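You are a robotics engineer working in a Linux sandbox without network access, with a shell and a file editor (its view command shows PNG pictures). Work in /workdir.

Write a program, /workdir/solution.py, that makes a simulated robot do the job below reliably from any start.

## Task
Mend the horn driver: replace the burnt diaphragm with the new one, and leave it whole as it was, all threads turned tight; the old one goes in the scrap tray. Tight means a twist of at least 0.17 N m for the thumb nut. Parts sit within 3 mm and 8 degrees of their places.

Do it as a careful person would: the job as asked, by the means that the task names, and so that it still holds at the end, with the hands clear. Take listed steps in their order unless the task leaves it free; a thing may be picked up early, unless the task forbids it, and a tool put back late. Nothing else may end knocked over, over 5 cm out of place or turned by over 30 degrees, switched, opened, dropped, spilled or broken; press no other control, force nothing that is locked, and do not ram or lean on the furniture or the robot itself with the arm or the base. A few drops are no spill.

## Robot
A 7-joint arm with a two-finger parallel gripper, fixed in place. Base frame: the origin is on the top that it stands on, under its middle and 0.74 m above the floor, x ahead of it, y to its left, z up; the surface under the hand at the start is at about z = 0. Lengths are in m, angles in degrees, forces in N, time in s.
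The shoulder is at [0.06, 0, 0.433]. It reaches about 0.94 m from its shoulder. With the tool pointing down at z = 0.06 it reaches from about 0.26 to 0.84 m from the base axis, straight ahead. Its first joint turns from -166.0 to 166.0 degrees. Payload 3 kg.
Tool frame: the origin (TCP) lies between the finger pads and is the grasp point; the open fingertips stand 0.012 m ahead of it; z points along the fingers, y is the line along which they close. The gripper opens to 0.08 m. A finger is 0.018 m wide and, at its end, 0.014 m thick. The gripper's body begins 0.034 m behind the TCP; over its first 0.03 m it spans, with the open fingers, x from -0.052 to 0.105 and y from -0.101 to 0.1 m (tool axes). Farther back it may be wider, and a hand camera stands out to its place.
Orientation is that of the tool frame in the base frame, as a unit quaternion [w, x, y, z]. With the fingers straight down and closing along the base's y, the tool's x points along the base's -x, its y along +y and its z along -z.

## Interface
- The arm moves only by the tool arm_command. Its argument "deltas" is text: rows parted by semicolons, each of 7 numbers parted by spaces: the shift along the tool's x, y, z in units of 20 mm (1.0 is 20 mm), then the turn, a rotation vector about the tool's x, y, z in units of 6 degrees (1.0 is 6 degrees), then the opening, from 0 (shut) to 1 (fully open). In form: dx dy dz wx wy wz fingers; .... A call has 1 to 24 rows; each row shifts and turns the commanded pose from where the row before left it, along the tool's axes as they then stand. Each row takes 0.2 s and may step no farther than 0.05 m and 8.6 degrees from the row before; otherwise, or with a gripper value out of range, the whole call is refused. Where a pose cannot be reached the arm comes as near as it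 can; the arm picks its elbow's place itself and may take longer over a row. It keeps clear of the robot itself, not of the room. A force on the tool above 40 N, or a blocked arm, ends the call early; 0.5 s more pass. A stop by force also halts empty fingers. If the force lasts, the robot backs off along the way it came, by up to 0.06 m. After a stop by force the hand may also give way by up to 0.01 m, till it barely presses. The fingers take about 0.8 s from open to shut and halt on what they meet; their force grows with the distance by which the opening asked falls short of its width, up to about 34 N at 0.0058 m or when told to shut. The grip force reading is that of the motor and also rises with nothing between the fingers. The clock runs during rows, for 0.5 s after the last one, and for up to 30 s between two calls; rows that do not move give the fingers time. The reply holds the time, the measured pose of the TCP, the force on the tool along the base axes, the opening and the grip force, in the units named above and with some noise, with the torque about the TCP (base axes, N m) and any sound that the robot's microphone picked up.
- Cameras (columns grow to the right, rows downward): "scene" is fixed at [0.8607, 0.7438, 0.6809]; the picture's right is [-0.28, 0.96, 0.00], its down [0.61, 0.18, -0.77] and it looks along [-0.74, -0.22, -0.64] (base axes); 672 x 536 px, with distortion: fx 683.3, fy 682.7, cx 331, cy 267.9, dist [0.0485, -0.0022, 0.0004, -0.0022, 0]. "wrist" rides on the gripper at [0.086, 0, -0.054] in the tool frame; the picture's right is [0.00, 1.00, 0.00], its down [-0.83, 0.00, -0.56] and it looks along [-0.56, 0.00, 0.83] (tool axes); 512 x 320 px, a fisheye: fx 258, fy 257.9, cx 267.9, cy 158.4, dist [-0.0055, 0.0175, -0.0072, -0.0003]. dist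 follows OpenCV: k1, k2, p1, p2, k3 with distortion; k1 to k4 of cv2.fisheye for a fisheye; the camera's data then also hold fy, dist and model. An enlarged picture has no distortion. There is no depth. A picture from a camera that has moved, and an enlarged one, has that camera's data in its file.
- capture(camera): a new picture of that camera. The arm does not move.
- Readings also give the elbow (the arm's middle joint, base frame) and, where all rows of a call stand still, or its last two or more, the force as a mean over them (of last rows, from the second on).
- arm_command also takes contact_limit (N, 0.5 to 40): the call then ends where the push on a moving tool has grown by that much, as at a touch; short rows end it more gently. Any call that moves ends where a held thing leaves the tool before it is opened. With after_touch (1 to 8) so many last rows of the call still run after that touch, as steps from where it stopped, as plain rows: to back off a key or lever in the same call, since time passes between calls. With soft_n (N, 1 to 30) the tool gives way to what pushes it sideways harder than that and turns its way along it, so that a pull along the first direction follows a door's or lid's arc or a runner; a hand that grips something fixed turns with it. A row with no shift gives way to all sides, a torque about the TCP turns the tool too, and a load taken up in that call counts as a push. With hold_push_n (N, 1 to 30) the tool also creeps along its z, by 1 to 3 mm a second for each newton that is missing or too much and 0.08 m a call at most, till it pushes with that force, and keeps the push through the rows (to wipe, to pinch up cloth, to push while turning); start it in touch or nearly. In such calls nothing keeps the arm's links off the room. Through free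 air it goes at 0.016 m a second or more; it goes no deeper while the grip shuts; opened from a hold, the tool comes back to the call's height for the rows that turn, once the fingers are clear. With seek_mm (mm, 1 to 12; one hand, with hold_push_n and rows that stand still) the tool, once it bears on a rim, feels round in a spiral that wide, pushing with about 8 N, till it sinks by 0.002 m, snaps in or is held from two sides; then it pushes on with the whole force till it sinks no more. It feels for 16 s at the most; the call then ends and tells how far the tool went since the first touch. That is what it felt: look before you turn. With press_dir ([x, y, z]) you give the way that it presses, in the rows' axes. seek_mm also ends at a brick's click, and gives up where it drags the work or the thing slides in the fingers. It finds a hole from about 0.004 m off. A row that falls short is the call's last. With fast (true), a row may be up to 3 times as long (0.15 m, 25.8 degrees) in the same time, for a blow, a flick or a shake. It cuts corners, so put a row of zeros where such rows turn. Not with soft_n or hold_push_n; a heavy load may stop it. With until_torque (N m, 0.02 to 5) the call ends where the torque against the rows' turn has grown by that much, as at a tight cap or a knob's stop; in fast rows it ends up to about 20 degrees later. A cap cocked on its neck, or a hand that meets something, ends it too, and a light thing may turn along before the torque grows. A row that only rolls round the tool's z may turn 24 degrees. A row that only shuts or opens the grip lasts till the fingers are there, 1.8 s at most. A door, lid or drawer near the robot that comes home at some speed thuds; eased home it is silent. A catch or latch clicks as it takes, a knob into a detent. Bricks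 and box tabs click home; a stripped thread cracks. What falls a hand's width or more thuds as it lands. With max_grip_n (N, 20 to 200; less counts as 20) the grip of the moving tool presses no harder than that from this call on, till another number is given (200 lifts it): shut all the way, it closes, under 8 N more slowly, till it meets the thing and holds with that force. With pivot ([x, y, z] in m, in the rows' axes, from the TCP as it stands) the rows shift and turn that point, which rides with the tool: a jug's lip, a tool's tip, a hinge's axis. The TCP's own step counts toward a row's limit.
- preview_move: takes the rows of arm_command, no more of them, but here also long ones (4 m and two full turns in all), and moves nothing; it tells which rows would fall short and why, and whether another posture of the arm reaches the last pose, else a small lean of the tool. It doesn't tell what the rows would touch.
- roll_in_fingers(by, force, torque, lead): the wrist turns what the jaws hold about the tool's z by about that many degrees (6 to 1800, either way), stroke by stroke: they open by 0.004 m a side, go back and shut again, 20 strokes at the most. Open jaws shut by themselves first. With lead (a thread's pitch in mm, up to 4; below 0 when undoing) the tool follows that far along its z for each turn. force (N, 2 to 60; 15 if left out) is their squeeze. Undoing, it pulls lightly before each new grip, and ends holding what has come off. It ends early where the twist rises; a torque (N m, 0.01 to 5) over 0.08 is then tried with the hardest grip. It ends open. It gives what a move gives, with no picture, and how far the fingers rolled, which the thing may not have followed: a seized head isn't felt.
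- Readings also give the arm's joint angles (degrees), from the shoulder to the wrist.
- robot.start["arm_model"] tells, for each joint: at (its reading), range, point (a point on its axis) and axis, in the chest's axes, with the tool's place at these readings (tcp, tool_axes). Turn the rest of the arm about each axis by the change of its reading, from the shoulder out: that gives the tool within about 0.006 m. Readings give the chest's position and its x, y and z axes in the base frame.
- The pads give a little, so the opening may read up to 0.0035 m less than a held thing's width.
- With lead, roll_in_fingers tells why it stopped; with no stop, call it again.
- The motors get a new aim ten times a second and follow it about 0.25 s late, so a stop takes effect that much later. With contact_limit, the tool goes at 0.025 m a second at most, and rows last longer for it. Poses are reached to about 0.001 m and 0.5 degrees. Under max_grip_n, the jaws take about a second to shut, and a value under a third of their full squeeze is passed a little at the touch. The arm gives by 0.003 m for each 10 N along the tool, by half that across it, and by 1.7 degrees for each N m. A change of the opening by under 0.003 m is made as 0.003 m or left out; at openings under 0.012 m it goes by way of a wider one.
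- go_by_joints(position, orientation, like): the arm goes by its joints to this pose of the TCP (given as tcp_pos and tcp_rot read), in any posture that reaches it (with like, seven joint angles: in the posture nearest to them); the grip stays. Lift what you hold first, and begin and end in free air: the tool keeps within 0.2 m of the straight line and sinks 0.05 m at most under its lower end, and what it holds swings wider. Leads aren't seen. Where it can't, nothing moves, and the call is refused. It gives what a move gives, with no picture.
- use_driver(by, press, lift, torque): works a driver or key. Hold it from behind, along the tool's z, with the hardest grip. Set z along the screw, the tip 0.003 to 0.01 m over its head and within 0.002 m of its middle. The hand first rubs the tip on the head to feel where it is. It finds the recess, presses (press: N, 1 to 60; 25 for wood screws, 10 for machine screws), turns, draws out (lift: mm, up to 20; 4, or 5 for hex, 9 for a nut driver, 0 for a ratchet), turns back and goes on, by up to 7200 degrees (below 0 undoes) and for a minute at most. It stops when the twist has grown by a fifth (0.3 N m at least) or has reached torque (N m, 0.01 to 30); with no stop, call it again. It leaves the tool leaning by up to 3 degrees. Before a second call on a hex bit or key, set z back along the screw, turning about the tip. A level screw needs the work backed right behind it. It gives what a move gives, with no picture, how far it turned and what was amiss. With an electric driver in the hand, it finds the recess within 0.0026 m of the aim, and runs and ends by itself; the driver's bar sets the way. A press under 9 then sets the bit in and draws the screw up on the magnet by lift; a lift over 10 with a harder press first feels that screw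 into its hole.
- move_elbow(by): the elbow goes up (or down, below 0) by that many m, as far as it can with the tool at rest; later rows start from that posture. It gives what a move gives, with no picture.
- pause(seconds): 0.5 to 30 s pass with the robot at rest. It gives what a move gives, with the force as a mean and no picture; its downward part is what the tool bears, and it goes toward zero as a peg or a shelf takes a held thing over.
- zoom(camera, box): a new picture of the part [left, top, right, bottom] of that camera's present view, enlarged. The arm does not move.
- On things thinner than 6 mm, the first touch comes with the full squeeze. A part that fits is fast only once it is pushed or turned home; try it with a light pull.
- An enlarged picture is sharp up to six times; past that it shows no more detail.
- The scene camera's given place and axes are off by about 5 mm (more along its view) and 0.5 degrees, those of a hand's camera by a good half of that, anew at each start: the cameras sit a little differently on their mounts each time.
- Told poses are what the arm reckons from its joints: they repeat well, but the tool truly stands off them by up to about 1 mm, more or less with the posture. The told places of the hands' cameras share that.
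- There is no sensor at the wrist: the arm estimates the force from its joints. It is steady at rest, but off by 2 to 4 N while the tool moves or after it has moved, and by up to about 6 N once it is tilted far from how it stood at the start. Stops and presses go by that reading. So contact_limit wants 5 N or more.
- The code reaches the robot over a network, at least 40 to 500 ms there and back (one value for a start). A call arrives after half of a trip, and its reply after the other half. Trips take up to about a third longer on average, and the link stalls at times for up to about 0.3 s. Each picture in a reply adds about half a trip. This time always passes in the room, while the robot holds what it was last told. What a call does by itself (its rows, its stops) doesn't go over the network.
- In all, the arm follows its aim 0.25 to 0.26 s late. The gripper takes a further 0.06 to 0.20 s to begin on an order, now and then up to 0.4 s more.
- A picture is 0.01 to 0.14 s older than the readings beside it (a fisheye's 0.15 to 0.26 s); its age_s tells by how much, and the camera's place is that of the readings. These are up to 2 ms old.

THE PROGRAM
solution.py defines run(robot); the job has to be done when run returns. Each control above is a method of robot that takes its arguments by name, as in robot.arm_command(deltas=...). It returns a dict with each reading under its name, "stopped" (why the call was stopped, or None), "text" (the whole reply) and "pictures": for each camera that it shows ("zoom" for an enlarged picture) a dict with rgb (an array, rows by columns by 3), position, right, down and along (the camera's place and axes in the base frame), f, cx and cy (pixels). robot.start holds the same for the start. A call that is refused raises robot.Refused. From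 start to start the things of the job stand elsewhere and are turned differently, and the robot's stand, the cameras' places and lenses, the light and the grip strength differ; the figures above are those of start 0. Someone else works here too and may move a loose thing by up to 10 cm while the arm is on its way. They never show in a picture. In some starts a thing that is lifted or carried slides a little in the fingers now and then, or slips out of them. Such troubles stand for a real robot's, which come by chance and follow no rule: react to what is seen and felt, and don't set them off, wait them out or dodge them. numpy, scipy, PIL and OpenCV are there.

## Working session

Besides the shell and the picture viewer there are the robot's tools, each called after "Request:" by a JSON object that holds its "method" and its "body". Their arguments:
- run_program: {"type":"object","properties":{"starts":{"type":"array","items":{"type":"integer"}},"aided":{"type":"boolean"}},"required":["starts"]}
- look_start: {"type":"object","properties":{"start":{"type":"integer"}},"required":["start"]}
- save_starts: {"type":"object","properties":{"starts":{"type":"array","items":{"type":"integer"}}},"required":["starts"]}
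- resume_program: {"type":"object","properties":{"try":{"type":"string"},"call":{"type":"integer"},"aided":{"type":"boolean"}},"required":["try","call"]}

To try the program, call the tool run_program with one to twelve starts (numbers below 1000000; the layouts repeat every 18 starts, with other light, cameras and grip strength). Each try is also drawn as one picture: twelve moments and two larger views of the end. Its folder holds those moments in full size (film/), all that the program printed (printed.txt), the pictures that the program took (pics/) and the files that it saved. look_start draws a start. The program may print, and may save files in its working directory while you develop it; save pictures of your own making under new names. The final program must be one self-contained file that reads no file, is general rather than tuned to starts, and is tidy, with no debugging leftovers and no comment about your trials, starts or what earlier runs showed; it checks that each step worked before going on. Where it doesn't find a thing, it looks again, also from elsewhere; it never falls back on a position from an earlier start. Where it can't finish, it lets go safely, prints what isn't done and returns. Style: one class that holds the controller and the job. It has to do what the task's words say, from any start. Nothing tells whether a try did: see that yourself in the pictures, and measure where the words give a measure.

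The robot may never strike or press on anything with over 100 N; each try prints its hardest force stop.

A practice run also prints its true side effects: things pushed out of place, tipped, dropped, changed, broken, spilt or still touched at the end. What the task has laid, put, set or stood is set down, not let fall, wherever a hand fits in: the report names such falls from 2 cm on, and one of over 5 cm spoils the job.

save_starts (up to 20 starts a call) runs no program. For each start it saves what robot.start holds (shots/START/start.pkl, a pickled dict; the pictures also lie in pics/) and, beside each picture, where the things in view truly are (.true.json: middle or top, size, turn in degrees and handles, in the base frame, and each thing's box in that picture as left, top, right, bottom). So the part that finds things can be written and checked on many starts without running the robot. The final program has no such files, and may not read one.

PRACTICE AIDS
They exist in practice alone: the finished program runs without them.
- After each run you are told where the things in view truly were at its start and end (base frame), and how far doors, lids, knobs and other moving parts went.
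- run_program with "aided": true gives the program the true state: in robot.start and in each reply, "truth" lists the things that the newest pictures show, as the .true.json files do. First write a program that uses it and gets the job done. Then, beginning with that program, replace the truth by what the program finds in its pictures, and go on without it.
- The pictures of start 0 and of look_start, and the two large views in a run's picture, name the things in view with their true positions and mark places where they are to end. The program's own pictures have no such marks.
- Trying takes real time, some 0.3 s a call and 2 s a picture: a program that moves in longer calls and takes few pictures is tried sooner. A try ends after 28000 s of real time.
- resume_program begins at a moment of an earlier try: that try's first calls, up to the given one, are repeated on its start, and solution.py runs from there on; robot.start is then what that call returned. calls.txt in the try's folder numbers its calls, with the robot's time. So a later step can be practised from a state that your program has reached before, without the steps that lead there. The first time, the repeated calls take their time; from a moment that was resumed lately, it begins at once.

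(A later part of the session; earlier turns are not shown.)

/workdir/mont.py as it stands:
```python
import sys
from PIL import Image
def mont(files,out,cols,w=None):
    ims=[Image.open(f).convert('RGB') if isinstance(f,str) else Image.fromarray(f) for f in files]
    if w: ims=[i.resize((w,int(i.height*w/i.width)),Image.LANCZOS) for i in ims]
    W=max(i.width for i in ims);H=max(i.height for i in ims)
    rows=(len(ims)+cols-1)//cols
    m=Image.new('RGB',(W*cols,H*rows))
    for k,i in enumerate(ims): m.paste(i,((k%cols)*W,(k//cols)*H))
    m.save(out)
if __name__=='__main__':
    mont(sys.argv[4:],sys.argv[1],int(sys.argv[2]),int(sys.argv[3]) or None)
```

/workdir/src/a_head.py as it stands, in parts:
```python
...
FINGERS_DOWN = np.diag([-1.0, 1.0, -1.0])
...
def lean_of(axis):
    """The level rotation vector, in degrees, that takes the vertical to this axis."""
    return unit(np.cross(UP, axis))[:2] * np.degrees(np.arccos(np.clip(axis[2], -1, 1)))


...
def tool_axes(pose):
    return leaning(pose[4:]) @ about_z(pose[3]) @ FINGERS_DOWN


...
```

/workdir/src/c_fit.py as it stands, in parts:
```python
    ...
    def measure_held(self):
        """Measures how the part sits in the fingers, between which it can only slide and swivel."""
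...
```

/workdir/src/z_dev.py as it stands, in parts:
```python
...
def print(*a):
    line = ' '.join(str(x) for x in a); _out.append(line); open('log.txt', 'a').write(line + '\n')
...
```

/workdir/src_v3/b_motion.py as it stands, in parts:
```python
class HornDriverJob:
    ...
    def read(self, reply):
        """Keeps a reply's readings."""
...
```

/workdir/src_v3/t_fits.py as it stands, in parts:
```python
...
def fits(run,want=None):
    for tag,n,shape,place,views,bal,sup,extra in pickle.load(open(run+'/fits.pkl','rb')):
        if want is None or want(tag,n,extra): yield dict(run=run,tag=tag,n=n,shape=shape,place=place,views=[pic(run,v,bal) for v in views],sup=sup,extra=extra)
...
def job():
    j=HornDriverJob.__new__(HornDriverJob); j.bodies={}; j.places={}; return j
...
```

```bash
cd /workdir && cat > src/t_held.py <<'EOF'
exec(open('src/t_fits.py').read().split("if __name__")[0])
for run in sys.argv[1:]:
  for f in fits('runs/'+run, lambda t,n,e:t.startswith('held')):
    j=job(); kind=f['tag'].split()[1]; j.held='first nut' if kind=='nut' else kind
    (c,A),pose=f['extra']; j.pose=pose; T=tool_axes(pose); j.in_hand=(T.T@(c-pose[:3]),T.T@A); prior=j.in_hand[0].copy()
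    j.close_up=lambda *a:f['views'][0]
    sups=[]; bf=j.best_fit
    def b(*a,**k):
        r=bf(*a,**k); sups.append(round(r[0][1],2)); return r
    j.best_fit=b
    t=time.time()
    try: j.measure_held(); ok=''
    except LookupError: ok='FAIL'
    old=T.T@(f['place'][0]-pose[:3])
    print(run,f['n'],kind,'prior',(prior*1000).round(1),'old',(old*1000).round(1),'%.2f'%f['sup'],'new',(j.in_hand[0]*1000).round(1),lean_of((FINGERS_DOWN@j.in_hand[1])[:,2]).round(1),sups,ok,'%.1fs'%(time.time()-t))
EOF
timeout 550 python3 src/t_held.py 026_start12 026_start6
```

```text
026_start12 54 nut prior [-0.   0.   0.5] old [1.9 0.1 0.5] 0.94 new [0.8 0.1 1.1] [-0.3 -2.9] [np.float64(0.91)]  0.6s
026_start12 100 nut prior [0.  0.  0.5] old [ 2.5 -0.  -2.3] 0.88 new [ 1.6 -0.1 -1.8] [-0.3 -6.3] [np.float64(0.94)]  0.5s
026_start12 143 nut prior [0.  0.  0.5] old [ 1.1 -0.1 -0.9] 0.75 new [ 0.  -0.2 -0.4] [-0.2  1.3] [np.float64(0.81)]  0.5s
026_start12 168 cover prior [-0.6 -0.   5.7] old [-0.4 -0.   5.6] 0.76 new [-0.4 -0.   5.6] [ 0.1 -0.3] [np.float64(0.78)]  1.0s
026_start12 192 burnt prior [0.  0.  7.3] old [-0.1 -0.3  7.1] 0.85 new [-0.1 -0.3  7.1] [0.3 0.4] [np.float64(0.94)]  0.7s
026_start12 224 new prior [-0.2  0.   8. ] old [-0.5  0.1  8.5] 0.94 new [-0.5  0.1  8.5] [-0.1 -0.2] [np.float64(0.94)]  0.7s
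026_start12 229 new prior [-0.5  0.1  8.5] old [ 0.4 -0.3  8.6] 0.99 new [ 0.4 -0.3  8.6] [-0.  -0.1] [np.float64(0.99)]  0.7s
026_start12 257 cover prior [-0.2  0.   5.7] old [ 0.3 -0.1  5. ] 0.74 new [ 0.3 -0.1  5. ] [-0.   0.1] [np.float64(0.77)]  0.9s
026_start12 260 cover prior [ 0.3 -0.1  5. ] old [ 0.  -0.1  5.2] 0.75 new [ 0.  -0.1  5.2] [0.1 0.1] [np.float64(0.78)]  0.9s
026_start12 287 nut prior [-0.6  0.  -0. ] old [ 1.2 -0.  -0.6] 0.95 new [ 0.2 -0.   0. ] [ 0.  -0.3] [np.float64(0.94)]  0.5s
026_start12 292 nut prior [ 1.2 -0.  -0.6] old [ 1.2  0.1 -1.2] 0.89 new [ 0.1  0.3 -0.5] [ 0.1 -0.3] [np.float64(0.95)]  0.5s
026_start12 337 nut prior [ 0.4  0.  -0. ] old [ 0.8 -0.4 -0.4] 0.85 new [ 0.1 -0.3 -0. ] [0.5 0.3] [np.float64(0.94)]  0.5s
026_start12 360 nut prior [0.8 0.  0.1] old [ 1.1 -0.3 -0.2] 0.89 new [ 0.9 -0.  -0.1] [0.7 4.8] [np.float64(0.93)]  0.5s
026_start12 366 nut prior [ 1.1 -0.3 -0.2] old [ 2.6  0.  -1.1] 0.89 new [ 1.1 -0.  -0.2] [0.9 4.6] [np.float64(0.95)]  0.5s
026_start12 379 nut prior [ 2.6  0.  -1.1] old [ 2.2  0.4 -1. ] 0.88 new [ 0.9  0.3 -0.2] [1.1 4.7] [np.float64(0.96)]  0.5s
026_start12 389 nut prior [ 2.2  0.4 -1. ] old [ 2.9  0.2 -1.4] 0.92 new [ 1.1  0.1 -0.2] [1.2 4.6] [np.float64(0.93)]  0.5s
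026_start12 398 nut prior [ 2.9  0.2 -1.4] old [ 2.2  0.2 -0.9] 0.90 new [ 1.   0.2 -0.2] [1.2 4.3] [np.float64(0.94)]  0.5s
026_start12 411 nut prior [ 2.2  0.2 -0.9] old [ 2.8  0.  -0.6] 0.93 new [ 1.8  0.  -0. ] [0.9 5.8] [np.float64(0.91)]  0.5s
026_start12 433 nut prior [ 1.2 -0.   0.5] old [ 2.1 -0.  -0.3] 0.87 new [ 1.1 -0.1  0.3] [ 0.1 -0.1] [np.float64(0.88)]  0.5s
026_start12 438 nut prior [ 2.1 -0.  -0.3] old [1.8 0.1 2.7] 0.96 new [1.  0.1 3.2] [0.1 0.1] [np.float64(0.97)]  0.5s
026_start12 447 nut prior [1.8 0.1 2.7] old [2.1 0.2 4.8] 0.84 new [1.1 0.1 5.4] [0.2 0. ] [np.float64(0.92)]  0.5s
026_start12 460 nut prior [2.1 0.2 4.8] old [2.  0.3 4.6] 0.83 new [1.1 0.1 5.2] [0.2 0. ] [np.float64(0.91)]  0.5s
026_start12 470 nut prior [2.  0.3 4.6] old [2.3 0.2 4.8] 0.84 new [1.3 0.  5.5] [0.2 0.1] [np.float64(0.92)]  0.5s
026_start12 480 nut prior [2.3 0.2 4.8] old [2.3 0.1 6.6] 0.86 new [ 1.4 -0.   7.2] [0.2 0.1] [np.float64(0.94)]  0.5s
026_start12 490 nut prior [2.3 0.1 6.6] old [2.2 0.1 7.6] 0.86 new [ 1.5 -0.   8.1] [0.2 0.2] [np.float64(0.91)]  0.5s
026_start12 519 nut prior [-0.2  0.  -0. ] old [ 0.7 -0.1 -0.7] 0.87 new [-0.3 -0.2 -0.1] [ 0.1 -0.2] [np.float64(0.93)]  0.5s
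026_start12 545 nut prior [-5.1  0.   8.5] old [-3.4  0.1  7.6] 0.78 new [-4.8 -0.2  8.6] [ -0.9 141.4] [np.float64(0.95)]  0.5s
026_start12 577 nut prior [0.3 0.  4.1] old [5.8 0.1 0.6] 0.81 new [1.8 0.2 4.5] [-0.1 34.1] [np.float64(0.86)]  0.5s
026_start12 601 nut prior [-0.1  0.  -0.3] old [ 0.8  0.2 -1.3] 0.90 new [-0.2  0.  -0.7] [-0.  -0.1] [np.float64(0.93)]  0.5s
026_start12 630 nut prior [ 0.2 -0.   0.5] old [ 0.1 -0.3  0.4] 0.87 new [-0.6 -0.1  0.8] [ 0.2 -1.1] [np.float64(0.96)]  0.6s
026_start12 635 nut prior [ 0.1 -0.3  0.4] old [ 1.2  0.3 -0.8] 0.97 new [ 0.   0.3 -0. ] [ 0.2 -1.3] [np.float64(0.96)]  0.5s
026_start12 648 nut prior [ 1.2  0.3 -0.8] old [ 1.   0.3 -0.4] 0.95 new [-0.2  0.2  0.3] [ 0.3 -1.4] [np.float64(0.97)]  0.5s
026_start12 695 nut prior [0.2 0.  0.2] old [ 0.3 -0.2 -0.4] 0.85 new [-0.3 -0.1  0. ] [-0. -0.] [np.float64(0.93)]  0.5s
026_start12 700 nut prior [ 0.3 -0.2 -0.4] old [ 0.9  0.3 -0.9] 0.87 new [ 0.1  0.5 -0.5] [0. 0.] [np.float64(0.92)]  0.5s
026_start12 713 nut prior [ 0.9  0.3 -0.9] old [ 1.3  0.1 -0.9] 0.93 new [ 0.1  0.2 -0.2] [-0. -0.] [np.float64(0.94)]  0.5s
026_start6 54 nut prior [ 0.  -0.   0.5] old [ 0.3 -0.1 -1. ] 0.82 new [-0.7 -0.2 -0.4] [-0.1 -3.3] [np.float64(0.96)]  0.5s
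026_start6 99 nut prior [0.  0.  0.5] old [ 1.5  0.1 -1.5] 0.94 new [ 0.1 -0.  -0.7] [-0.2  2.7] [np.float64(0.94)]  0.5s
026_start6 141 nut prior [ 0.  -0.   0.5] old [ 0.1 -0.   1.3] 0.89 new [-0.3  0.1  1.5] [ 0.2 -0.4] [np.float64(0.93)]  0.5s
026_start6 166 cover prior [-0.2  0.   5.8] old [-0.1 -0.1  5.4] 0.76 new [-0.1 -0.1  5.4] [-0.2 -0.2] [np.float64(0.81)]  1.0s
026_start6 190 burnt prior [-0.2  0.   7.4] old [-0.4  0.4  7.3] 0.88 new [-0.4  0.4  7.3] [-0.1  0.1] [np.float64(0.98)]  0.7s
026_start6 223 new prior [-0.1 -0.   7.5] old [0.4 0.2 7.1] 0.96 new [0.4 0.2 7.1] [  0.3 -10.5] [np.float64(0.96)]  0.7s
026_start6 229 new prior [0.4 0.2 7.1] old [ 0.7 -0.6  7. ] 0.95 new [ 0.7 -0.6  7. ] [  0.3 -10.4] [np.float64(0.93)]  0.7s
026_start6 241 new prior [ 0.7 -0.6  7. ] old [0.6 0.3 7.1] 0.97 new [0.6 0.3 7.1] [  0.5 -10.5] [np.float64(0.96)]  0.7s
026_start6 254 new prior [0.6 0.3 7.1] old [0.7 0.2 7.3] 0.98 new [0.7 0.2 7.3] [  0.4 -10.5] [np.float64(0.97)]  0.7s
026_start6 263 new prior [0.7 0.2 7.3] old [0.3 0.2 7.4] 0.98 new [0.3 0.2 7.4] [  0.4 -10.6] [np.float64(0.97)]  0.7s
026_start6 292 cover prior [0.1 0.  6.6] old [-0.1 -0.1  6.4] 0.71 new [-0.1 -0.1  6.4] [-0.2 -0.4] [np.float64(0.71)]  0.9s
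026_start6 295 cover prior [-0.1 -0.1  6.4] old [-0.4  0.3  6.6] 0.75 new [-0.4  0.3  6.6] [-0.2 -0.3] [np.float64(0.8)]  1.0s
026_start6 322 nut prior [-0.4  0.   0.2] old [ 1.   0.1 -0.9] 0.84 new [ 0.3  0.1 -0.5] [-0.2  0.1] [np.float64(0.94)]  0.6s
026_start6 327 nut prior [ 1.   0.1 -0.9] old [ 0.8 -0.1 -0.7] 0.92 new [-0.2 -0.  -0.2] [-0.2  0.2] [np.float64(0.93)]  0.6s
026_start6 380 nut prior [-0.2  0.   0.1] old [ 0.3  0.3 -0.5] 0.84 new [-0.3  0.1 -0.2] [-0.4  0. ] [np.float64(0.94)]  0.6s
026_start6 385 nut prior [ 0.3  0.3 -0.5] old [ 0.6  0.2 -0.3] 0.88 new [-0.2  0.   0.1] [-0.4 -0. ] [np.float64(0.93)]  0.6s
026_start6 431 nut prior [-0.3  0.  -0.1] old [ 0.5  0.3 -0.9] 0.85 new [-0.2  0.2 -0.5] [-0.4  0.3] [np.float64(0.95)]  0.6s
026_start6 436 nut prior [ 0.5  0.3 -0.9] old [ 1.1  0.4 -1.5] 0.89 new [ 0.2  0.1 -1. ] [-0.4  0.1] [np.float64(0.92)]  0.7s
026_start6 448 nut prior [ 1.1  0.4 -1.5] old [ 1.3  0.4 -0.5] 0.92 new [0.2 0.1 0.1] [-0.1  0. ] [np.float64(0.97)]  0.6s
```

Request:
{"method": "run_program", "body": {"starts": [14,15,16,17,2,3,4,10], "aided": true}}

```text
start 14: the program ran to its end; ended at 1290 s after 524 calls; force stops 1, the hardest at 40 N; side effects: none; picture: runs/029_start14/film.png
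truly, at the start (base frame, m): new diaphragm middle [0.609, 0.414, 0.007], turned 26.0 degrees; driver cover middle [0.481, 0.438, 0.063], turned -135.0 degrees; thumb nut middle [0.513, 0.406, 0.073], turned -135.0 degrees; thumb nut middle [0.493, 0.483, 0.073], turned -135.0 degrees; thumb nut middle [0.436, 0.427, 0.073], turned -135.0 degrees; scrap top [0.283, 0.212, 0.004], turned -139.0 degrees; scrap tray middle [0.283, 0.212, 0.014], turned -139.0 degrees; driver magnet middle [0.481, 0.438, 0.033], turned -135.0 degrees
truly, at the end (base frame, m): driver cover middle [0.483, 0.436, 0.063], turned -134.0 degrees; thumb nut middle [0.515, 0.405, 0.072], turned -117.0 degrees; thumb nut middle [0.493, 0.482, 0.072], turned 46.0 degrees; thumb nut middle [0.438, 0.425, 0.072], turned 128.0 degrees; burnt diaphragm middle [0.279, 0.21, 0.011], turned -116.0 degrees; scrap top [0.283, 0.212, 0.004], turned -139.0 degrees; driver magnet middle [0.482, 0.437, 0.033], turned -134.0 degrees; driver leaflet middle [0.716, 0.237, 0.133], turned -131.0 degrees; cork rest middle [0.636, 0.608, 0.009], turned -127.0 degrees; scrap tray middle [0.283, 0.212, 0.014], turned -139.0 degrees
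the turn of the nut was stopped: stopped in row 8: the force on the tool passed its limit at 40 N (the readings are from after the stop); the commande
The driver is mended.

start 15: the program ran to its end; ended at 1098 s after 510 calls; force stops 0; side effects: none; picture: runs/029_start15/film.png
truly, at the start (base frame, m): new diaphragm middle [0.603, 0.432, 0.007], turned -149.0 degrees; driver cover middle [0.623, 0.297, 0.063], turned -135.0 degrees; thumb nut middle [0.655, 0.265, 0.073], turned -135.0 degrees; thumb nut middle [0.634, 0.342, 0.073], turned -135.0 degrees; thumb nut middle [0.578, 0.285, 0.073], turned -135.0 degrees; scrap top [0.424, 0.071, 0.004], turned -139.0 degrees; driver magnet middle [0.622, 0.297, 0.033], turned -135.0 degrees; scrap tray middle [0.424, 0.071, 0.014], turned -139.0 degrees
truly, at the end (base frame, m): driver cover middle [0.623, 0.295, 0.063], turned -135.0 degrees; thumb nut middle [0.655, 0.263, 0.072], turned 131.0 degrees; thumb nut middle [0.633, 0.34, 0.072], turned 55.0 degrees; thumb nut middle [0.577, 0.283, 0.072], turned 131.0 degrees; burnt diaphragm middle [0.424, 0.072, 0.011], turned -164.0 degrees; scrap top [0.424, 0.071, 0.004], turned -139.0 degrees; driver magnet middle [0.622, 0.296, 0.033], turned -134.0 degrees; driver leaflet middle [0.737, 0.08, 0.133], turned -123.0 degrees; cork rest middle [0.778, 0.467, 0.009], turned -127.0 degrees; scrap tray middle [0.424, 0.071, 0.014], turned -139.0 degrees
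The driver is mended.

start 16: the program ran to its end; ended at 1485 s after 595 calls; force stops 0; side effects: none; picture: runs/029_start16/film.png
truly, at the start (base frame, m): new diaphragm middle [0.783, 0.179, 0.007], turned 59.0 degrees; driver cover middle [0.65, 0.169, 0.063], turned 180.0 degrees; thumb nut middle [0.65, 0.124, 0.073], turned 180.0 degrees; thumb nut middle [0.69, 0.193, 0.073], turned 180.0 degrees; thumb nut middle [0.61, 0.193, 0.073], turned 180.0 degrees; scrap top [0.35, 0.15, 0.004], turned 176.0 degrees; driver magnet middle [0.65, 0.17, 0.033], turned 180.0 degrees; scrap tray middle [0.35, 0.15, 0.014], turned 176.0 degrees; driver leaflet middle [0.535, -0.097, 0.133], turned -179.0 degrees
truly, at the end (base frame, m): driver cover middle [0.649, 0.17, 0.063], turned 180.0 degrees; thumb nut middle [0.649, 0.124, 0.072], turned 24.0 degrees; thumb nut middle [0.689, 0.193, 0.072], turned 48.0 degrees; thumb nut middle [0.61, 0.193, 0.072], turned 14.0 degrees; burnt diaphragm middle [0.352, 0.154, 0.011], turned -155.0 degrees; scrap top [0.354, 0.154, 0.004], turned 176.0 degrees; driver magnet middle [0.649, 0.17, 0.033], turned 180.0 degrees; driver leaflet middle [0.536, -0.118, 0.133], turned 178.0 degrees; cork rest middle [0.88, 0.18, 0.009], turned -172.0 degrees; scrap tray middle [0.354, 0.154, 0.014], turned 176.0 degrees
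the first nut slipped out of the fingers; trying again
the third nut met something on its way down; trying again
the fingers met something beside the third nut; trying again
the fingers met something beside the third nut; trying again
The driver is mended.

start 17: the program ran to its end; ended at 1220 s after 568 calls; force stops 0; side effects: none; picture: runs/029_start17/film.png
truly, at the start (base frame, m): new diaphragm middle [0.668, -0.19, 0.007], turned -52.0 degrees; driver cover middle [0.438, -0.128, 0.063], turned 135.0 degrees; thumb nut middle [0.406, -0.16, 0.073], turned 135.0 degrees; thumb nut middle [0.483, -0.139, 0.073], turned 135.0 degrees; thumb nut middle [0.427, -0.083, 0.073], turned 135.0 degrees; scrap top [0.212, 0.071, 0.004], turned 131.0 degrees; driver magnet middle [0.438, -0.127, 0.033], turned 135.0 degrees; driver leaflet middle [0.274, -0.346, 0.133], turned 118.0 degrees; cork rest middle [0.616, -0.145, 0.009], turned 141.0 degrees
truly, at the end (base frame, m): driver cover middle [0.438, -0.127, 0.063], turned 135.0 degrees; thumb nut middle [0.405, -0.16, 0.072], turned 32.0 degrees; thumb nut middle [0.482, -0.139, 0.072], turned 34.0 degrees; thumb nut middle [0.426, -0.083, 0.072], turned -45.0 degrees; burnt diaphragm middle [0.198, 0.073, 0.011], turned 174.0 degrees; scrap top [0.212, 0.071, 0.004], turned 131.0 degrees; driver magnet middle [0.438, -0.127, 0.033], turned 135.0 degrees; cork rest middle [0.616, -0.145, 0.009], turned 141.0 degrees; driver leaflet middle [0.274, -0.346, 0.133], turned 118.0 degrees; scrap tray middle [0.212, 0.071, 0.014], turned 131.0 degrees
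there is no free way for the arm; trying again
there is no free way for the arm; trying again
The driver is mended.

start 2: the program ran to its end; ended at 1551 s after 762 calls; force stops 0; side effects: none; picture: runs/029_start2/film.png
truly, at the start (base frame, m): new diaphragm middle [0.044, -0.591, 0.007], turned 165.0 degrees; driver cover middle [0.17, -0.5, 0.063], turned 90.0 degrees; thumb nut middle [0.124, -0.5, 0.073], turned 90.0 degrees; thumb nut middle [0.193, -0.54, 0.073], turned 90.0 degrees; thumb nut middle [0.193, -0.46, 0.073], turned 90.0 degrees; scrap top [0.15, -0.2, 0.004], turned 86.0 degrees; scrap tray middle [0.15, -0.2, 0.014], turned 86.0 degrees; driver magnet middle [0.17, -0.5, 0.033], turned 90.0 degrees
truly, at the end (base frame, m): driver cover middle [0.169, -0.499, 0.063], turned 91.0 degrees; thumb nut middle [0.361, -0.504, 0.016], turned -107.0 degrees; thumb nut middle [0.123, -0.5, 0.073], turned -13.0 degrees; thumb nut middle [0.192, -0.46, 0.072], turned -10.0 degrees; driver magnet middle [0.169, -0.5, 0.033], turned 90.0 degrees; cork rest middle [0.18, -0.73, 0.009], turned 98.0 degrees
the second nut slipped out of the fingers; trying again
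the second nut sits askew in the fingers; trying again
the second nut sits askew in the fingers; trying again
the second nut sits askew in the fingers; trying again
the third nut sits askew in the fingers; trying again
the third nut sits askew in the fingers; trying again
the third nut slipped out of the fingers; trying again
the third nut sits askew in the fingers; trying again
the third nut sits askew in the fingers; trying again
the third nut sits askew in the fingers; trying again
the third nut slipped out of the fingers; trying again
the third nut sits askew in the fingers; trying again
the third nut sits askew in the fingers; trying again
the third nut sits askew in the fingers; trying again
Stopped, as it failed again and again. Not done: screw on the third nut, check the first nut, check the second nut, check the third nut

start 3: the program ran to its end; ended at 1251 s after 541 calls; force stops 0; side effects: none; picture: runs/029_start3/film.png
truly, at the start (base frame, m): new diaphragm middle [0.067, -0.777, 0.011], turned 39.0 degrees; driver cover middle [0.12, -0.5, 0.063], turned 90.0 degrees; thumb nut middle [0.074, -0.5, 0.073], turned 90.0 degrees; thumb nut middle [0.143, -0.54, 0.073], turned 90.0 degrees; thumb nut middle [0.143, -0.46, 0.073], turned 90.0 degrees; scrap top [0.1, -0.2, 0.004], turned 86.0 degrees
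truly, at the end (base frame, m): driver cover middle [0.119, -0.499, 0.063], turned 89.0 degrees; thumb nut middle [0.074, -0.498, 0.072], turned -93.0 degrees; thumb nut middle [0.142, -0.539, 0.072], turned 64.0 degrees; thumb nut middle [0.143, -0.46, 0.072], turned 89.0 degrees; burnt diaphragm middle [0.097, -0.213, 0.011], turned 167.0 degrees; scrap top [0.099, -0.2, 0.004], turned 86.0 degrees; driver magnet middle [0.12, -0.499, 0.033], turned 89.0 degrees; cork rest middle [0.054, -0.713, 0.009], turned 78.0 degrees; driver leaflet middle [-0.176, -0.483, 0.133], turned 97.0 degrees; scrap tray middle [0.099, -0.2, 0.014], turned 86.0 degrees
the new sits askew in the fingers; trying again
The driver is mended.

start 4: the program ran to its end; ended at 1427 s after 573 calls; force stops 0; side effects: none; picture: runs/029_start4/film.png
truly, at the start (base frame, m): new diaphragm middle [0.321, -0.637, 0.007], turned -81.0 degrees; driver cover middle [0.22, -0.4, 0.063], turned 90.0 degrees; thumb nut middle [0.174, -0.4, 0.073], turned 90.0 degrees; thumb nut middle [0.243, -0.44, 0.073], turned 90.0 degrees; thumb nut middle [0.243, -0.36, 0.073], turned 90.0 degrees; scrap top [0.2, -0.1, 0.004], turned 86.0 degrees; driver magnet middle [0.22, -0.4, 0.033], turned 90.0 degrees; cork rest middle [0.286, -0.562, 0.009], turned 72.0 degrees; driver leaflet middle [-0.088, -0.45, 0.133], turned 95.0 degrees
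truly, at the end (base frame, m): driver cover middle [0.221, -0.398, 0.063], turned 91.0 degrees; thumb nut middle [0.175, -0.4, 0.072], turned -4.0 degrees; thumb nut middle [0.244, -0.439, 0.072], turned 2.0 degrees; thumb nut middle [0.243, -0.359, 0.072], turned 172.0 degrees; burnt diaphragm middle [0.206, -0.092, 0.011], turned -127.0 degrees; scrap top [0.203, -0.095, 0.004], turned 86.0 degrees; driver magnet middle [0.221, -0.399, 0.033], turned 91.0 degrees; cork rest middle [0.286, -0.561, 0.009], turned 72.0 degrees; driver leaflet middle [-0.088, -0.45, 0.133], turned 95.0 degrees; scrap tray middle [0.203, -0.095, 0.014], turned 86.0 degrees
The driver is mended.

start 10: the program ran to its end; ended at 767 s after 479 calls; force stops 0; side effects: none; picture: runs/029_start10/film.png
truly, at the start (base frame, m): new diaphragm middle [0.789, 0.062, 0.013], turned 176.0 degrees; driver cover middle [0.55, 0.119, 0.063], turned 180.0 degrees; thumb nut middle [0.55, 0.074, 0.073], turned 180.0 degrees; thumb nut middle [0.59, 0.143, 0.073], turned 180.0 degrees; thumb nut middle [0.51, 0.143, 0.073], turned 180.0 degrees; scrap top [0.25, 0.1, 0.004], turned 176.0 degrees; driver leaflet middle [0.434, -0.144, 0.133], turned -170.0 degrees; driver magnet middle [0.55, 0.12, 0.033], turned 180.0 degrees; scrap tray middle [0.25, 0.1, 0.014], turned 176.0 degrees; cork rest middle [0.745, 0.023, 0.009], turned -157.0 degrees
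truly, at the end (base frame, m): new diaphragm middle [0.36, 0.258, 0.007], turned 131.0 degrees; driver cover middle [0.586, 0.321, 0.011], turned -179.0 degrees; thumb nut middle [0.4, 0.175, 0.016], turned 49.0 degrees; thumb nut middle [0.686, 0.205, 0.016], turned 25.0 degrees; thumb nut middle [0.471, 0.258, 0.016], turned 17.0 degrees; burnt diaphragm middle [0.25, 0.097, 0.011], turned 137.0 degrees; scrap top [0.25, 0.1, 0.004], turned 176.0 degrees; scrap tray middle [0.25, 0.1, 0.014], turned 176.0 degrees; driver magnet middle [0.55, 0.12, 0.033], turned -180.0 degrees; driver leaflet middle [0.434, -0.144, 0.133], turned -170.0 degrees
the new sits askew in the fingers; trying again
this hold on the new does not suit its seat; trying again
this hold on the new does not suit its seat; trying again
this hold on the new does not suit its seat; trying again
this hold on the new does not suit its seat; trying again
this hold on the new does not suit its seat; trying again
this hold on the new does not suit its seat; trying again
this hold on the new does not suit its seat; trying again
this hold on the new does not suit its seat; trying again
this hold on the new does not suit its seat; trying again
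Stopped, as it failed again and again. Not done: fit the new diaphragm, fit the cover, screw on the first nut, screw on the second nut, screw on the t
```

```bash
cd /workdir && grep -v elbow runs/029_start10/log.txt | cut -c1-190 | sed -n '/put_on new/,$p' | head -70
```

```text
[213 439s] == step put_on new
[222 450s] loose new [788.5  62.4  14.7] yaw -3.6 tilt 21.9 sup 0.98 true [789.  62.  13.] yaw 176.0 tilt 22
[224 450s] grasp new [789.4  62.6  22.6] turn-az 23 lean [-1.4  7. ] gap 8.1
[234 469s] take new precheck 0.97 open 0.0507 grip 43.4 F [0.1, 0.4, -0.6]
[237 473s] held new [0.6 0.3 6.8] lean [-0.  15.5] yaw -31.1 sup 0.99 open 0.0507
the new sits askew in the fingers; trying again
[247 489s] lower new [358.  258.6  15.3] turn-az -60 lean [ -5.1 -14.6] above 0.4 miss [0.1 0.9 0.4]
[250 493s] shows new [360.2 258.9   8.5] yaw -48.9 tilt 0.0 sup 1.00 true [360. 259.   7.] yaw 131.0 tilt 0
[253 495s] shows new [360.4 259.2   8.5] yaw -48.9 tilt 0.0 sup 0.98 true [360. 259.   7.] yaw 131.0 tilt 0
[254 495s] grasp new [360.4 259.2  16.5] turn-az -60 lean [ 0. -0.] gap 22.5
[264 509s] take new precheck 0.99 open 0.0507 grip 43.7 F [-1.0, -0.1, 0.6]
[267 513s] held new [0.9 0.  7.1] lean [-0.  -0.1] yaw -29.8 sup 0.92 open 0.0507
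   preview row 3 (row 3: joint 5, 6 at its end (1 is at the shoulder); short by 0.013 m and 1.0 degrees; another posture of the arm reaches t
   preview row 5, 6, 7 (row 5: joint 6, 7 at its end (1 is at the shoulder); short by 0.027 m and 18.0 degrees; another posture of the arm re
this hold on the new does not suit its seat; trying again
[274 521s] lower new [360.1 258.1  15.6] turn-az -60 lean [0.  0.1] above 0.6 miss [-0.1  0.2 -0. ]
[277 525s] shows new [359.8 258.4   8.5] yaw -49.0 tilt 0.0 sup 0.98 true [360. 258.   7.] yaw 131.0 tilt 0
[280 527s] shows new [359.9 258.4   8.5] yaw -48.9 tilt 0.0 sup 0.99 true [360. 258.   7.] yaw 131.0 tilt 0
[281 527s] grasp new [359.9 258.4  16.5] turn-az -60 lean [ 0. -0.] gap 22.5
[287 537s] take new precheck 1.00 open 0.0507 grip 43.9 F [-0.6, -0.5, -0.2]
[290 541s] held new [0.8 0.3 7.5] lean [ 0. -0.] yaw -29.8 sup 0.96 open 0.0507
   preview row 3 (row 3: joint 5, 6 at its end (1 is at the shoulder); short by 0.013 m and 1.0 degrees; another posture of the arm reaches t
   preview row 5, 6, 7 (row 5: joint 6, 7 at its end (1 is at the shoulder); short by 0.029 m and 19.0 degrees; another posture of the arm re
this hold on the new does not suit its seat; trying again
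[297 549s] lower new [359.8 257.9  16. ] turn-az -60 lean [-0.  0.] above -0.0 miss [0.2 0.7 0.1]
[300 552s] shows new [359.7 258.8   8.5] yaw -48.9 tilt 0.0 sup 0.98 true [360. 258.   7.] yaw 131.0 tilt 0
[303 555s] shows new [359.9 259.    8.5] yaw -48.8 tilt 0.0 sup 0.97 true [360. 258.   7.] yaw 131.0 tilt 0
[304 555s] grasp new [359.9 259.   16.5] turn-az -60 lean [ 0. -0.] gap 22.5
[310 565s] take new precheck 0.99 open 0.0507 grip 44.0 F [0.3, -0.2, -0.5]
[313 568s] held new [0.5 0.3 7.1] lean [ 0.1 -0. ] yaw -30.2 sup 0.95 open 0.0507
   preview row 3 (row 3: joint 5, 6 at its end (1 is at the shoulder); short by 0.013 m and 1.0 degrees; another posture of the arm reaches t
   preview row 5, 6, 7 (row 5: joint 6, 7 at its end (1 is at the shoulder); short by 0.029 m and 19.0 degrees; another posture of the arm re
this hold on the new does not suit its seat; trying again
[323 580s] lower new [359.5 258.   15.6] turn-az -60 lean [-0.1  0.1] above 0.2 miss [ 0.7 -0.1  0.1]
[326 583s] shows new [360.2 257.9   8.5] yaw -49.3 tilt 0.0 sup 0.99 true [360. 257.   7.] yaw 131.0 tilt 0
[329 585s] shows new [360.3 258.1   8.5] yaw -49.3 tilt 0.0 sup 0.98 true [360. 257.   7.] yaw 131.0 tilt 0
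[330 585s] grasp new [360.3 258.1  16.5] turn-az -60 lean [ 0. -0.] gap 22.5
[340 599s] take new precheck 1.00 open 0.0507 grip 44.5 F [0.4, 0.8, -1.0]
[343 603s] held new [1.  0.  7.4] lean [-0.   0.1] yaw -29.8 sup 0.95 open 0.0507
   preview row 3 (row 3: joint 5, 6 at its end (1 is at the shoulder); short by 0.013 m and 1.0 degrees; another posture of the arm reaches t
   preview row 5, 6, 7 (row 5: joint 6, 7 at its end (1 is at the shoulder); short by 0.027 m and 18.0 degrees; another posture of the arm re
this hold on the new does not suit its seat; trying again
[350 612s] lower new [360.2 258.1  15.9] turn-az -60 lean [-0.  -0.1] above 0.1 miss [ 0.7 -0.5 -0.3]
[353 615s] shows new [359.9 258.1   8.5] yaw -49.2 tilt 0.0 sup 0.99 true [360. 258.   7.] yaw 131.0 tilt 0
[356 617s] shows new [360.2 258.4   8.5] yaw -49.2 tilt 0.0 sup 0.98 true [360. 258.   7.] yaw 131.0 tilt 0
[357 617s] grasp new [360.2 258.4  16.5] turn-az -60 lean [ 0. -0.] gap 22.5
[364 628s] take new precheck 0.99 open 0.0507 grip 43.7 F [0.4, -1.1, 0.1]
[367 632s] held new [0.4 0.1 7. ] lean [ 0.  -0.2] yaw -29.7 sup 0.97 open 0.0507
   preview row 3 (row 3: joint 5, 6 at its end (1 is at the shoulder); short by 0.021 m and 1.0 degrees; another posture of the arm reaches t
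   preview row 5, 6, 7 (row 5: joint 6, 7 at its end (1 is at the shoulder); short by 0.029 m and 19.0 degrees; another posture of the arm re
this hold on the new does not suit its seat; trying again
[374 640s] lower new [359.6 258.2  15.5] turn-az -60 lean [0.1 0.2] above 0.2 miss [ 0.2 -0.6  0.3]
[377 643s] shows new [360.  257.9   8.5] yaw -48.7 tilt 0.0 sup 0.98 true [360. 257.   7.] yaw 131.0 tilt 0
[380 645s] shows new [359.9 258.    8.5] yaw -48.6 tilt 0.0 sup 0.98 true [360. 257.   7.] yaw 131.0 tilt 0
[381 645s] grasp new [359.9 258.   16.5] turn-az -59 lean [ 0. -0.] gap 22.5
[389 657s] take new precheck 0.97 open 0.0507 grip 44.1 F [0.2, -0.1, -0.8]
[392 661s] held new [-0.1 -0.   7. ] lean [0.  0.2] yaw -30.2 sup 0.97 open 0.0507
   preview row 3 (row 3: joint 5, 6 at its end (1 is at the shoulder); short by 0.013 m and 1.0 degrees; another posture of the arm reaches t
   preview row 5, 6, 7 (row 5: joint 6, 7 at its end (1 is at the shoulder); short by 0.028 m and 18.0 degrees; another posture of the arm re
this hold on the new does not suit its seat; trying again
[399 670s] lower new [359.1 258.5  15.5] turn-az -60 lean [-0.1 -0.2] above 0.0 miss [-0.2  0.1 -0.2]
[402 673s] shows new [359.6 258.7   8.5] yaw -49.6 tilt 0.0 sup 0.99 true [359. 258.   7.] yaw 130.0 tilt 0
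[405 675s] shows new [359.5 258.6   8.5] yaw -49.6 tilt 0.0 sup 0.98 true [359. 258.   7.] yaw 130.0 tilt 0
[406 675s] grasp new [359.5 258.6  16.5] turn-az -60 lean [ 0. -0.] gap 22.5
[416 689s] take new precheck 0.99 open 0.0507 grip 43.9 F [0.9, -0.8, -1.4]
[419 693s] held new [1.  0.4 7.5] lean [0.5 0.1] yaw -29.8 sup 0.97 open 0.0507
   preview row 3 (row 3: joint 5, 6 at its end (1 is at the shoulder); short by 0.023 m and 1.0 degrees; another posture of the arm reaches t
   preview row 5, 6, 7 (row 5: joint 6, 7 at its end (1 is at the shoulder); short by 0.029 m and 19.0 degrees; another posture of the arm re
this hold on the new does not suit its seat; trying again
[426 702s] lower new [360.  257.8  16. ] turn-az -60 lean [-0.5  0.1] above 0.2 miss [-0.4  0.1 -0.2]
```

```bash
cd /workdir && grep -v elbow runs/029_start2/log.txt | cut -c1-190 | sed -n '/tighten first/,$p' | head -190
```

```text
[279 543s] == step tighten first nut
[282 546s] shows first nut [ 299.1 -414.8   25.5] yaw -8.4 tilt 0.0 sup 0.97 true [ 299. -415.   16.] yaw -77.0 tilt 0
[283 546s] grasp first nut [ 299.1 -414.8   26. ] turn-az 57 lean [ 0. -0.] gap 14.9
[289 556s] take first nut precheck 0.97 open 0.0248 grip 40.1 F [1.4, -0.5, 1.0]
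[292 560s] held first nut [ 0.4 -0.2 -1.1] lean [-0.4 -0.7] yaw -5.2 sup 0.88 open 0.0248
[296 565s] driver [ 169.3 -499.9    0. ] yaw -29.7 tilt 0.0 sup 0.70 pins 120 true [ 170. -500.   33.] yaw 90.0 tilt 0
[299 568s] held first nut [ 0.3  0.  -1.1] lean [-0.3 -0.4] yaw -5.2 sup 0.95 open 0.0248
[301 568s] stud [0.4 0.  0. ] sup 0.98
[305 576s] lower first nut [ 192.4 -459.8   87.2] turn-az 163 lean [0. 0.] above 0.4 miss [0.2 0.5 0.1]
(-0.5 2 -0.08)[307 580s] takes True lag 2.4 [0.1, -2.2, -7.9]
(-0.8 4 -0.03)(-0.5 2 -0.11)(0.0 1 0.01)(0.6 -1 0.11)(0.5 0 -0.07)(0.6 1 -0.06)(-0.1 1 0.00)   rolled 500.0
[324 671s] take first nut precheck 0.98 open 0.0238 grip 40.1 F [0.4, -2.4, 1.0]
   ! 327 roll_in_fingers the twist at the wrist rose to the torque asked for F [0.2, -2.5, 0.4]
   rolled 2.0
[331 694s] == step tighten second nut
[334 696s] shows second nut [ 130.6 -345.3   25.5] yaw 1.1 tilt 0.0 sup 0.94 true [ 131. -345.   16.] yaw -65.0 tilt 0
[335 696s] grasp second nut [ 130.6 -345.3   26. ] turn-az 50 lean [ 0. -0.] gap 22.0
[341 707s] take second nut precheck 0.94 open 0.0246 grip 40.2 F [0.5, 0.6, 0.8]
[344 711s] held second nut [-0.7 -0.3 -0.2] lean [ 0.  -0.2] yaw 30.3 sup 0.90 open 0.0246
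   ! 347 arm_command stopped in row 4: the held thing left the tool; the commanded pose is  F [2.0, -0.5, 0.6]
the second nut slipped out of the fingers; trying again
[358 725s] loose nut [  71.9 -369.5    5.8] yaw 99.9 tilt 179.6 sup 0.89 true [  72. -369.   16.] yaw -72.0 tilt 180
[360 725s] grasp second nut [  69.9 -367.7   15.3] turn-az 48 lean [ 9.4 11.2] gap 11.0
[370 755s] take second nut precheck 0.89 open 0.0238 grip 40.5 F [0.6, 0.3, 0.9]
[373 759s] held second nut [-5.8 -0.3  8.8] lean [  2.3 166. ] yaw 139.2 sup 0.87 open 0.0238
the second nut sits askew in the fingers; trying again
[379 772s] lower second nut [ 352.7 -494.1   16.9] turn-az 20 lean [-14.4 -17.3] above 0.7 miss [-0.3 -0.3 -0.1]
[382 776s] shows second nut [ 358.9 -508.    25.5] yaw 94.6 tilt 0.0 sup 0.28 true [ 366. -505.   16.] yaw -72.0 tilt 180
[389 784s] loose nut [ 365.4 -505.6    5.5] yaw 51.3 tilt 179.5 sup 0.91 true [ 366. -505.   16.] yaw -72.0 tilt 180
[391 784s] grasp second nut [ 368.7 -506.7   14.7] turn-az 40 lean [-3.1 -9. ] gap 10.8
[401 815s] take second nut precheck 0.90 open 0.0238 grip 39.7 F [-1.8, -1.0, 2.5]
[404 819s] held second nut [ 3.4 -0.4  7.9] lean [  -3.1 -170.5] yaw 70.2 sup 0.91 open 0.0238
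the second nut sits askew in the fingers; trying again
[413 834s] lower second nut [ 366.2 -503.4   16.3] turn-az 30 lean [20.  34.6] above 0.2 miss [0.2 0.7 0.3]
[416 837s] shows second nut [ 357.9 -494.7   25.5] yaw 47.5 tilt 0.0 sup 0.25 true [ 347. -485.   16.] yaw -106.0 tilt 180
[425 848s] loose nut [ 347.4 -485.5    5.9] yaw 138.2 tilt 179.4 sup 0.89 true [ 347. -485.   16.] yaw -106.0 tilt 180
[427 848s] grasp second nut [ 345.5 -485.6   15.6] turn-az 63 lean [-1.1 19.3] gap 10.3
[435 878s] take second nut precheck 0.91 open 0.0238 grip 40.0 F [2.4, -0.5, -0.4]
[438 882s] held second nut [-5.3 -0.2  9.2] lean [ -1. 161.] yaw 133.6 sup 0.91 open 0.0238
the second nut sits askew in the fingers; trying again
[443 894s] lower second nut [ 351.8 -504.1   18.1] turn-az 91 lean [ 12.  -20.8] above 0.3 miss [ 0.5 -0.4  0.1]
[446 897s] shows second nut [ 367.7 -495.3   25.5] yaw 157.6 tilt 0.0 sup 0.29 true [ 374. -498.   16.] yaw -96.0 tilt 180
[453 905s] loose nut [ 367.9 -501.1   10.9] yaw 79.5 tilt 170.1 sup 0.41 true [ 374. -498.   16.] yaw -96.0 tilt 180
[463 918s] loose nut [ 275.7 -619.9   25.8] yaw 157.6 tilt 0.2 sup 0.94 true [ 276. -620.   16.] yaw -66.0 tilt 0
[465 918s] grasp second nut [ 275.7 -619.9   26.3] turn-az 73 lean [0.  0.2] gap 15.0
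[474 934s] take second nut precheck 0.97 open 0.024 grip 39.9 F [-0.5, -1.3, 0.9]
[477 938s] held second nut [-0.3 -0.2  0.5] lean [-0.1 -0.5] yaw 154.8 sup 0.93 open 0.024
[481 943s] driver [ 169.1 -499.6    0. ] yaw -29.1 tilt 0.0 sup 0.67 pins 120 true [ 170. -500.   33.] yaw 91.0 tilt 0
[484 945s] held second nut [ 0.1 -0.1  0.1] lean [-0.  -0.2] yaw 154.8 sup 0.93 open 0.024
[486 945s] stud [ 0.4 -0.1  0. ] sup 0.90
[493 956s] lower second nut [ 123.3 -500.4   88.4] turn-az 163 lean [0. 0.] above 1.0 miss [-0.1  0.4 -0. ]
(-0.2 1 0.22)[495 961s] takes True lag 2.7 [1.1, -2.5, -7.0]
(-0.4 -1 -0.03)(-0.2 1 0.10)(0.8 0 0.06)(0.8 0 0.00)(0.6 1 -0.03)(0.3 2 -0.15)(0.7 0 0.13)   ! 511 roll_in_fingers the twist at the wrist rose to the torque asked for F [2.2, 1.0, -1.7]
   rolled 292.0
   ! 515 roll_in_fingers the twist at the wrist rose to the torque asked for F [0.5, -1.0, 0.4]
   rolled 11.0
[519 1064s] == step tighten third nut
[526 1072s] loose nut [ 374.3 -498.4    4.2] yaw -5.1 tilt 162.0 sup 0.50 true [ 374. -498.   16.] yaw -96.0 tilt 180
[528 1072s] grasp third nut [ 369.8 -497.3   12.8] turn-az 43 lean [1.  1.8] gap 2.1
[536 1103s] take third nut precheck 0.64 open 0.0238 grip 40.0 F [0.5, -1.3, 0.0]
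[539 1107s] held third nut [-5.8 -0.2  7.5] lean [ 19.1 176.7] yaw 9.7 sup 0.79 open 0.0238
the third nut sits askew in the fingers; trying again
[545 1119s] lower third nut [ 359.5 -498.5   20.6] turn-az 50 lean [ 0. 40.] above 0.2 miss [ 0.4  0.2 -0.3]
[548 1122s] shows third nut [ 361.  -499.9   25.5] yaw 0.5 tilt 0.0 sup 0.18 true [ 365. -499.   20.] yaw -89.0 tilt 142
[557 1132s] loose nut [ 348.  -501.5    5.5] yaw 178.5 tilt 179.7 sup 0.89 true [ 365. -499.   20.] yaw -89.0 tilt 142
[559 1132s] grasp third nut [ 344.2 -503.5   14.4] turn-az -91 lean [-2.4  4.1] gap 12.7
[565 1162s] take third nut precheck 0.90 open 0.024 grip 39.8 F [1.5, -1.4, -1.3]
[568 1166s] held third nut [ 5.5 -0.2  7.7] lean [  -6.5 -175.2] yaw -30.3 sup 0.84 open 0.024
the third nut sits askew in the fingers; trying again
   ! 569 arm_command stopped in row 3: the held thing left the tool; the commanded pose is  F [2.3, 1.6, -2.7]
the third nut slipped out of the fingers; trying again
[578 1178s] loose nut [ 348.  -502.3    5.8] yaw -39.7 tilt 179.5 sup 0.91 true [ 348. -502.   16.] yaw -65.0 tilt 180
[580 1178s] grasp third nut [ 345.4 -501.4   15.2] turn-az 41 lean [ 4.9 13.6] gap 10.9
[587 1206s] take third nut precheck 0.90 open 0.024 grip 40.1 F [-0.1, -1.0, -0.4]
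[590 1210s] held third nut [-5.7 -0.2  8.2] lean [ -1.7 165.8] yaw -20.6 sup 0.87 open 0.024
the third nut sits askew in the fingers; trying again
[596 1222s] lower third nut [ 352.7 -494.2   16.4] turn-az 20 lean [-14.  -17.6] above 1.3 miss [0.  0.2 0. ]
[599 1225s] shows third nut [ 364.3 -506.3   25.5] yaw -63.5 tilt 0.0 sup 0.28 true [ 370. -502.   16.] yaw -76.0 tilt 180
[606 1233s] loose nut [ 369.3 -502.5    5.6] yaw -130.4 tilt 179.7 sup 0.89 true [ 370. -502.   16.] yaw -76.0 tilt 180
[608 1233s] grasp third nut [ 372.8 -502.9   14.8] turn-az 53 lean [-0.9 -9.7] gap 11.6
[614 1261s] take third nut precheck 0.95 open 0.0238 grip 40.5 F [-1.2, -0.2, 1.3]
[617 1265s] held third nut [ 4.1 -0.3  7.8] lean [   2.4 -170.4] yaw -124.5 sup 0.92 open 0.0238
the third nut sits askew in the fingers; trying again
[626 1280s] lower third nut [ 366.  -500.5   16.1] turn-az 49 lean [ 3.6 24.7] above 1.0 miss [ 0.9 -0.1 -0.3]
[629 1283s] shows third nut [ 358.7 -501.    25.5] yaw -129.2 tilt 0.0 sup 0.31 true [ 352. -498.   16.] yaw -84.0 tilt 180
[636 1291s] loose nut [ 352.  -498.9    5.9] yaw -98.9 tilt 179.3 sup 0.89 true [ 352. -498.   16.] yaw -84.0 tilt 180
[638 1291s] grasp third nut [ 350.2 -498.1   15.6] turn-az 36 lean [ 7.8 17.7] gap 10.4
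[644 1316s] take third nut precheck 0.90 open 0.0238 grip 39.8 F [0.5, -0.6, 0.9]
[647 1320s] held third nut [-6.  -0.1  8.6] lean [  0.3 161.2] yaw -75.9 sup 0.89 open 0.0238
the third nut sits askew in the fingers; trying again
   ! 650 arm_command stopped in row 1: the held thing left the tool; the commanded pose is  F [1.3, -1.2, -0.2]
the third nut slipped out of the fingers; trying again
[659 1335s] loose nut [ 340.1 -493.8   18.6] yaw -113.6 tilt 83.7 sup 0.37 true [ 352. -499.   16.] yaw -81.0 tilt 180
[665 1346s] loose nut [ 198.3 -691.    14.1] yaw -139.3 tilt 78.4 sup 0.32 true [ 123. -500.   73.] yaw -13.0 tilt 0
[673 1358s] loose nut [ 351.8 -499.1    5.2] yaw -117.4 tilt 179.3 sup 0.84 true [ 352. -499.   16.] yaw -81.0 tilt 180
[675 1358s] grasp third nut [ 355.9 -500.7   14.1] turn-az 37 lean [-1.7 -4. ] gap 11.5
[681 1387s] take third nut precheck 0.89 open 0.0238 grip 39.6 F [0.6, -0.2, 2.2]
[684 1390s] held third nut [ 3.8 -0.4  8. ] lean [  -3.  -175.5] yaw -95.1 sup 0.88 open 0.0238
the third nut sits askew in the fingers; trying again
[693 1406s] lower third nut [ 359.5 -499.4   17.2] turn-az 30 lean [-12.  -20.8] above 1.1 miss [0.3 0.3 0.3]
[696 1410s] shows third nut [ 356.9 -503.5   25.5] yaw -123.6 tilt 0.0 sup 0.27 true [ 356. -497.   19.] yaw -89.0 tilt 161
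[703 1418s] loose nut [ 356.  -498.2   12. ] yaw -147.6 tilt 171.3 sup 0.40 true [ 356. -497.   19.] yaw -89.0 tilt 161
[709 1428s] loose nut [ 205.1 -689.9   14.3] yaw 174.7 tilt 97.8 sup 0.37 true [ 123. -500.   73.] yaw -13.0 tilt 0
[717 1442s] loose nut [ 362.9 -500.     5.7] yaw -130.6 tilt 179.2 sup 0.89 true [ 356. -497.   19.] yaw -89.0 tilt 161
[719 1442s] grasp third nut [ 360.6 -498.4   15.2] turn-az 23 lean [ 8.2 11.5] gap 10.8
[725 1473s] take third nut precheck 0.91 open 0.0235 grip 40.7 F [1.2, -0.4, 0.4]
[728 1477s] held third nut [-5.7  0.   8.9] lean [ -1.2 166.7] yaw -94.7 sup 0.91 open 0.0235
the third nut sits askew in the fingers; trying again
[735 1491s] lower third nut [ 352.4 -494.2   16.9] turn-az 20 lean [-14.1 -17.6] above 0.9 miss [ 0.2 -0.6 -0.2]
[738 1494s] shows third nut [ 358.9 -507.9   25.5] yaw -133.2 tilt 0.0 sup 0.28 true [ 365. -505.   16.] yaw -90.0 tilt 180
[745 1502s] loose nut [ 365.2 -505.2    5.6] yaw -96.8 tilt 179.8 sup 0.86 true [ 365. -505.   16.] yaw -90.0 tilt 180
[747 1502s] grasp third nut [ 368.4 -506.5   14.8] turn-az 37 lean [-3.6 -9.1] gap 11.6
[757 1543s] take third nut precheck 0.92 open 0.024 grip 39.9 F [-0.2, 0.2, 1.2]
[760 1546s] held third nut [ 4.1 -0.6  7.1] lean [  -2.8 -170.3] yaw -75.3 sup 0.89 open 0.024
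the third nut sits askew in the fingers; trying again
Stopped, as it failed again and again. Not done: screw on the third nut, check the first nut, check the second nut, check the third nut
   ! 761 arm_command stopped in row 3: the held thing left the tool; the commanded pose is  F [-1.7, -0.8, -1.7]
```

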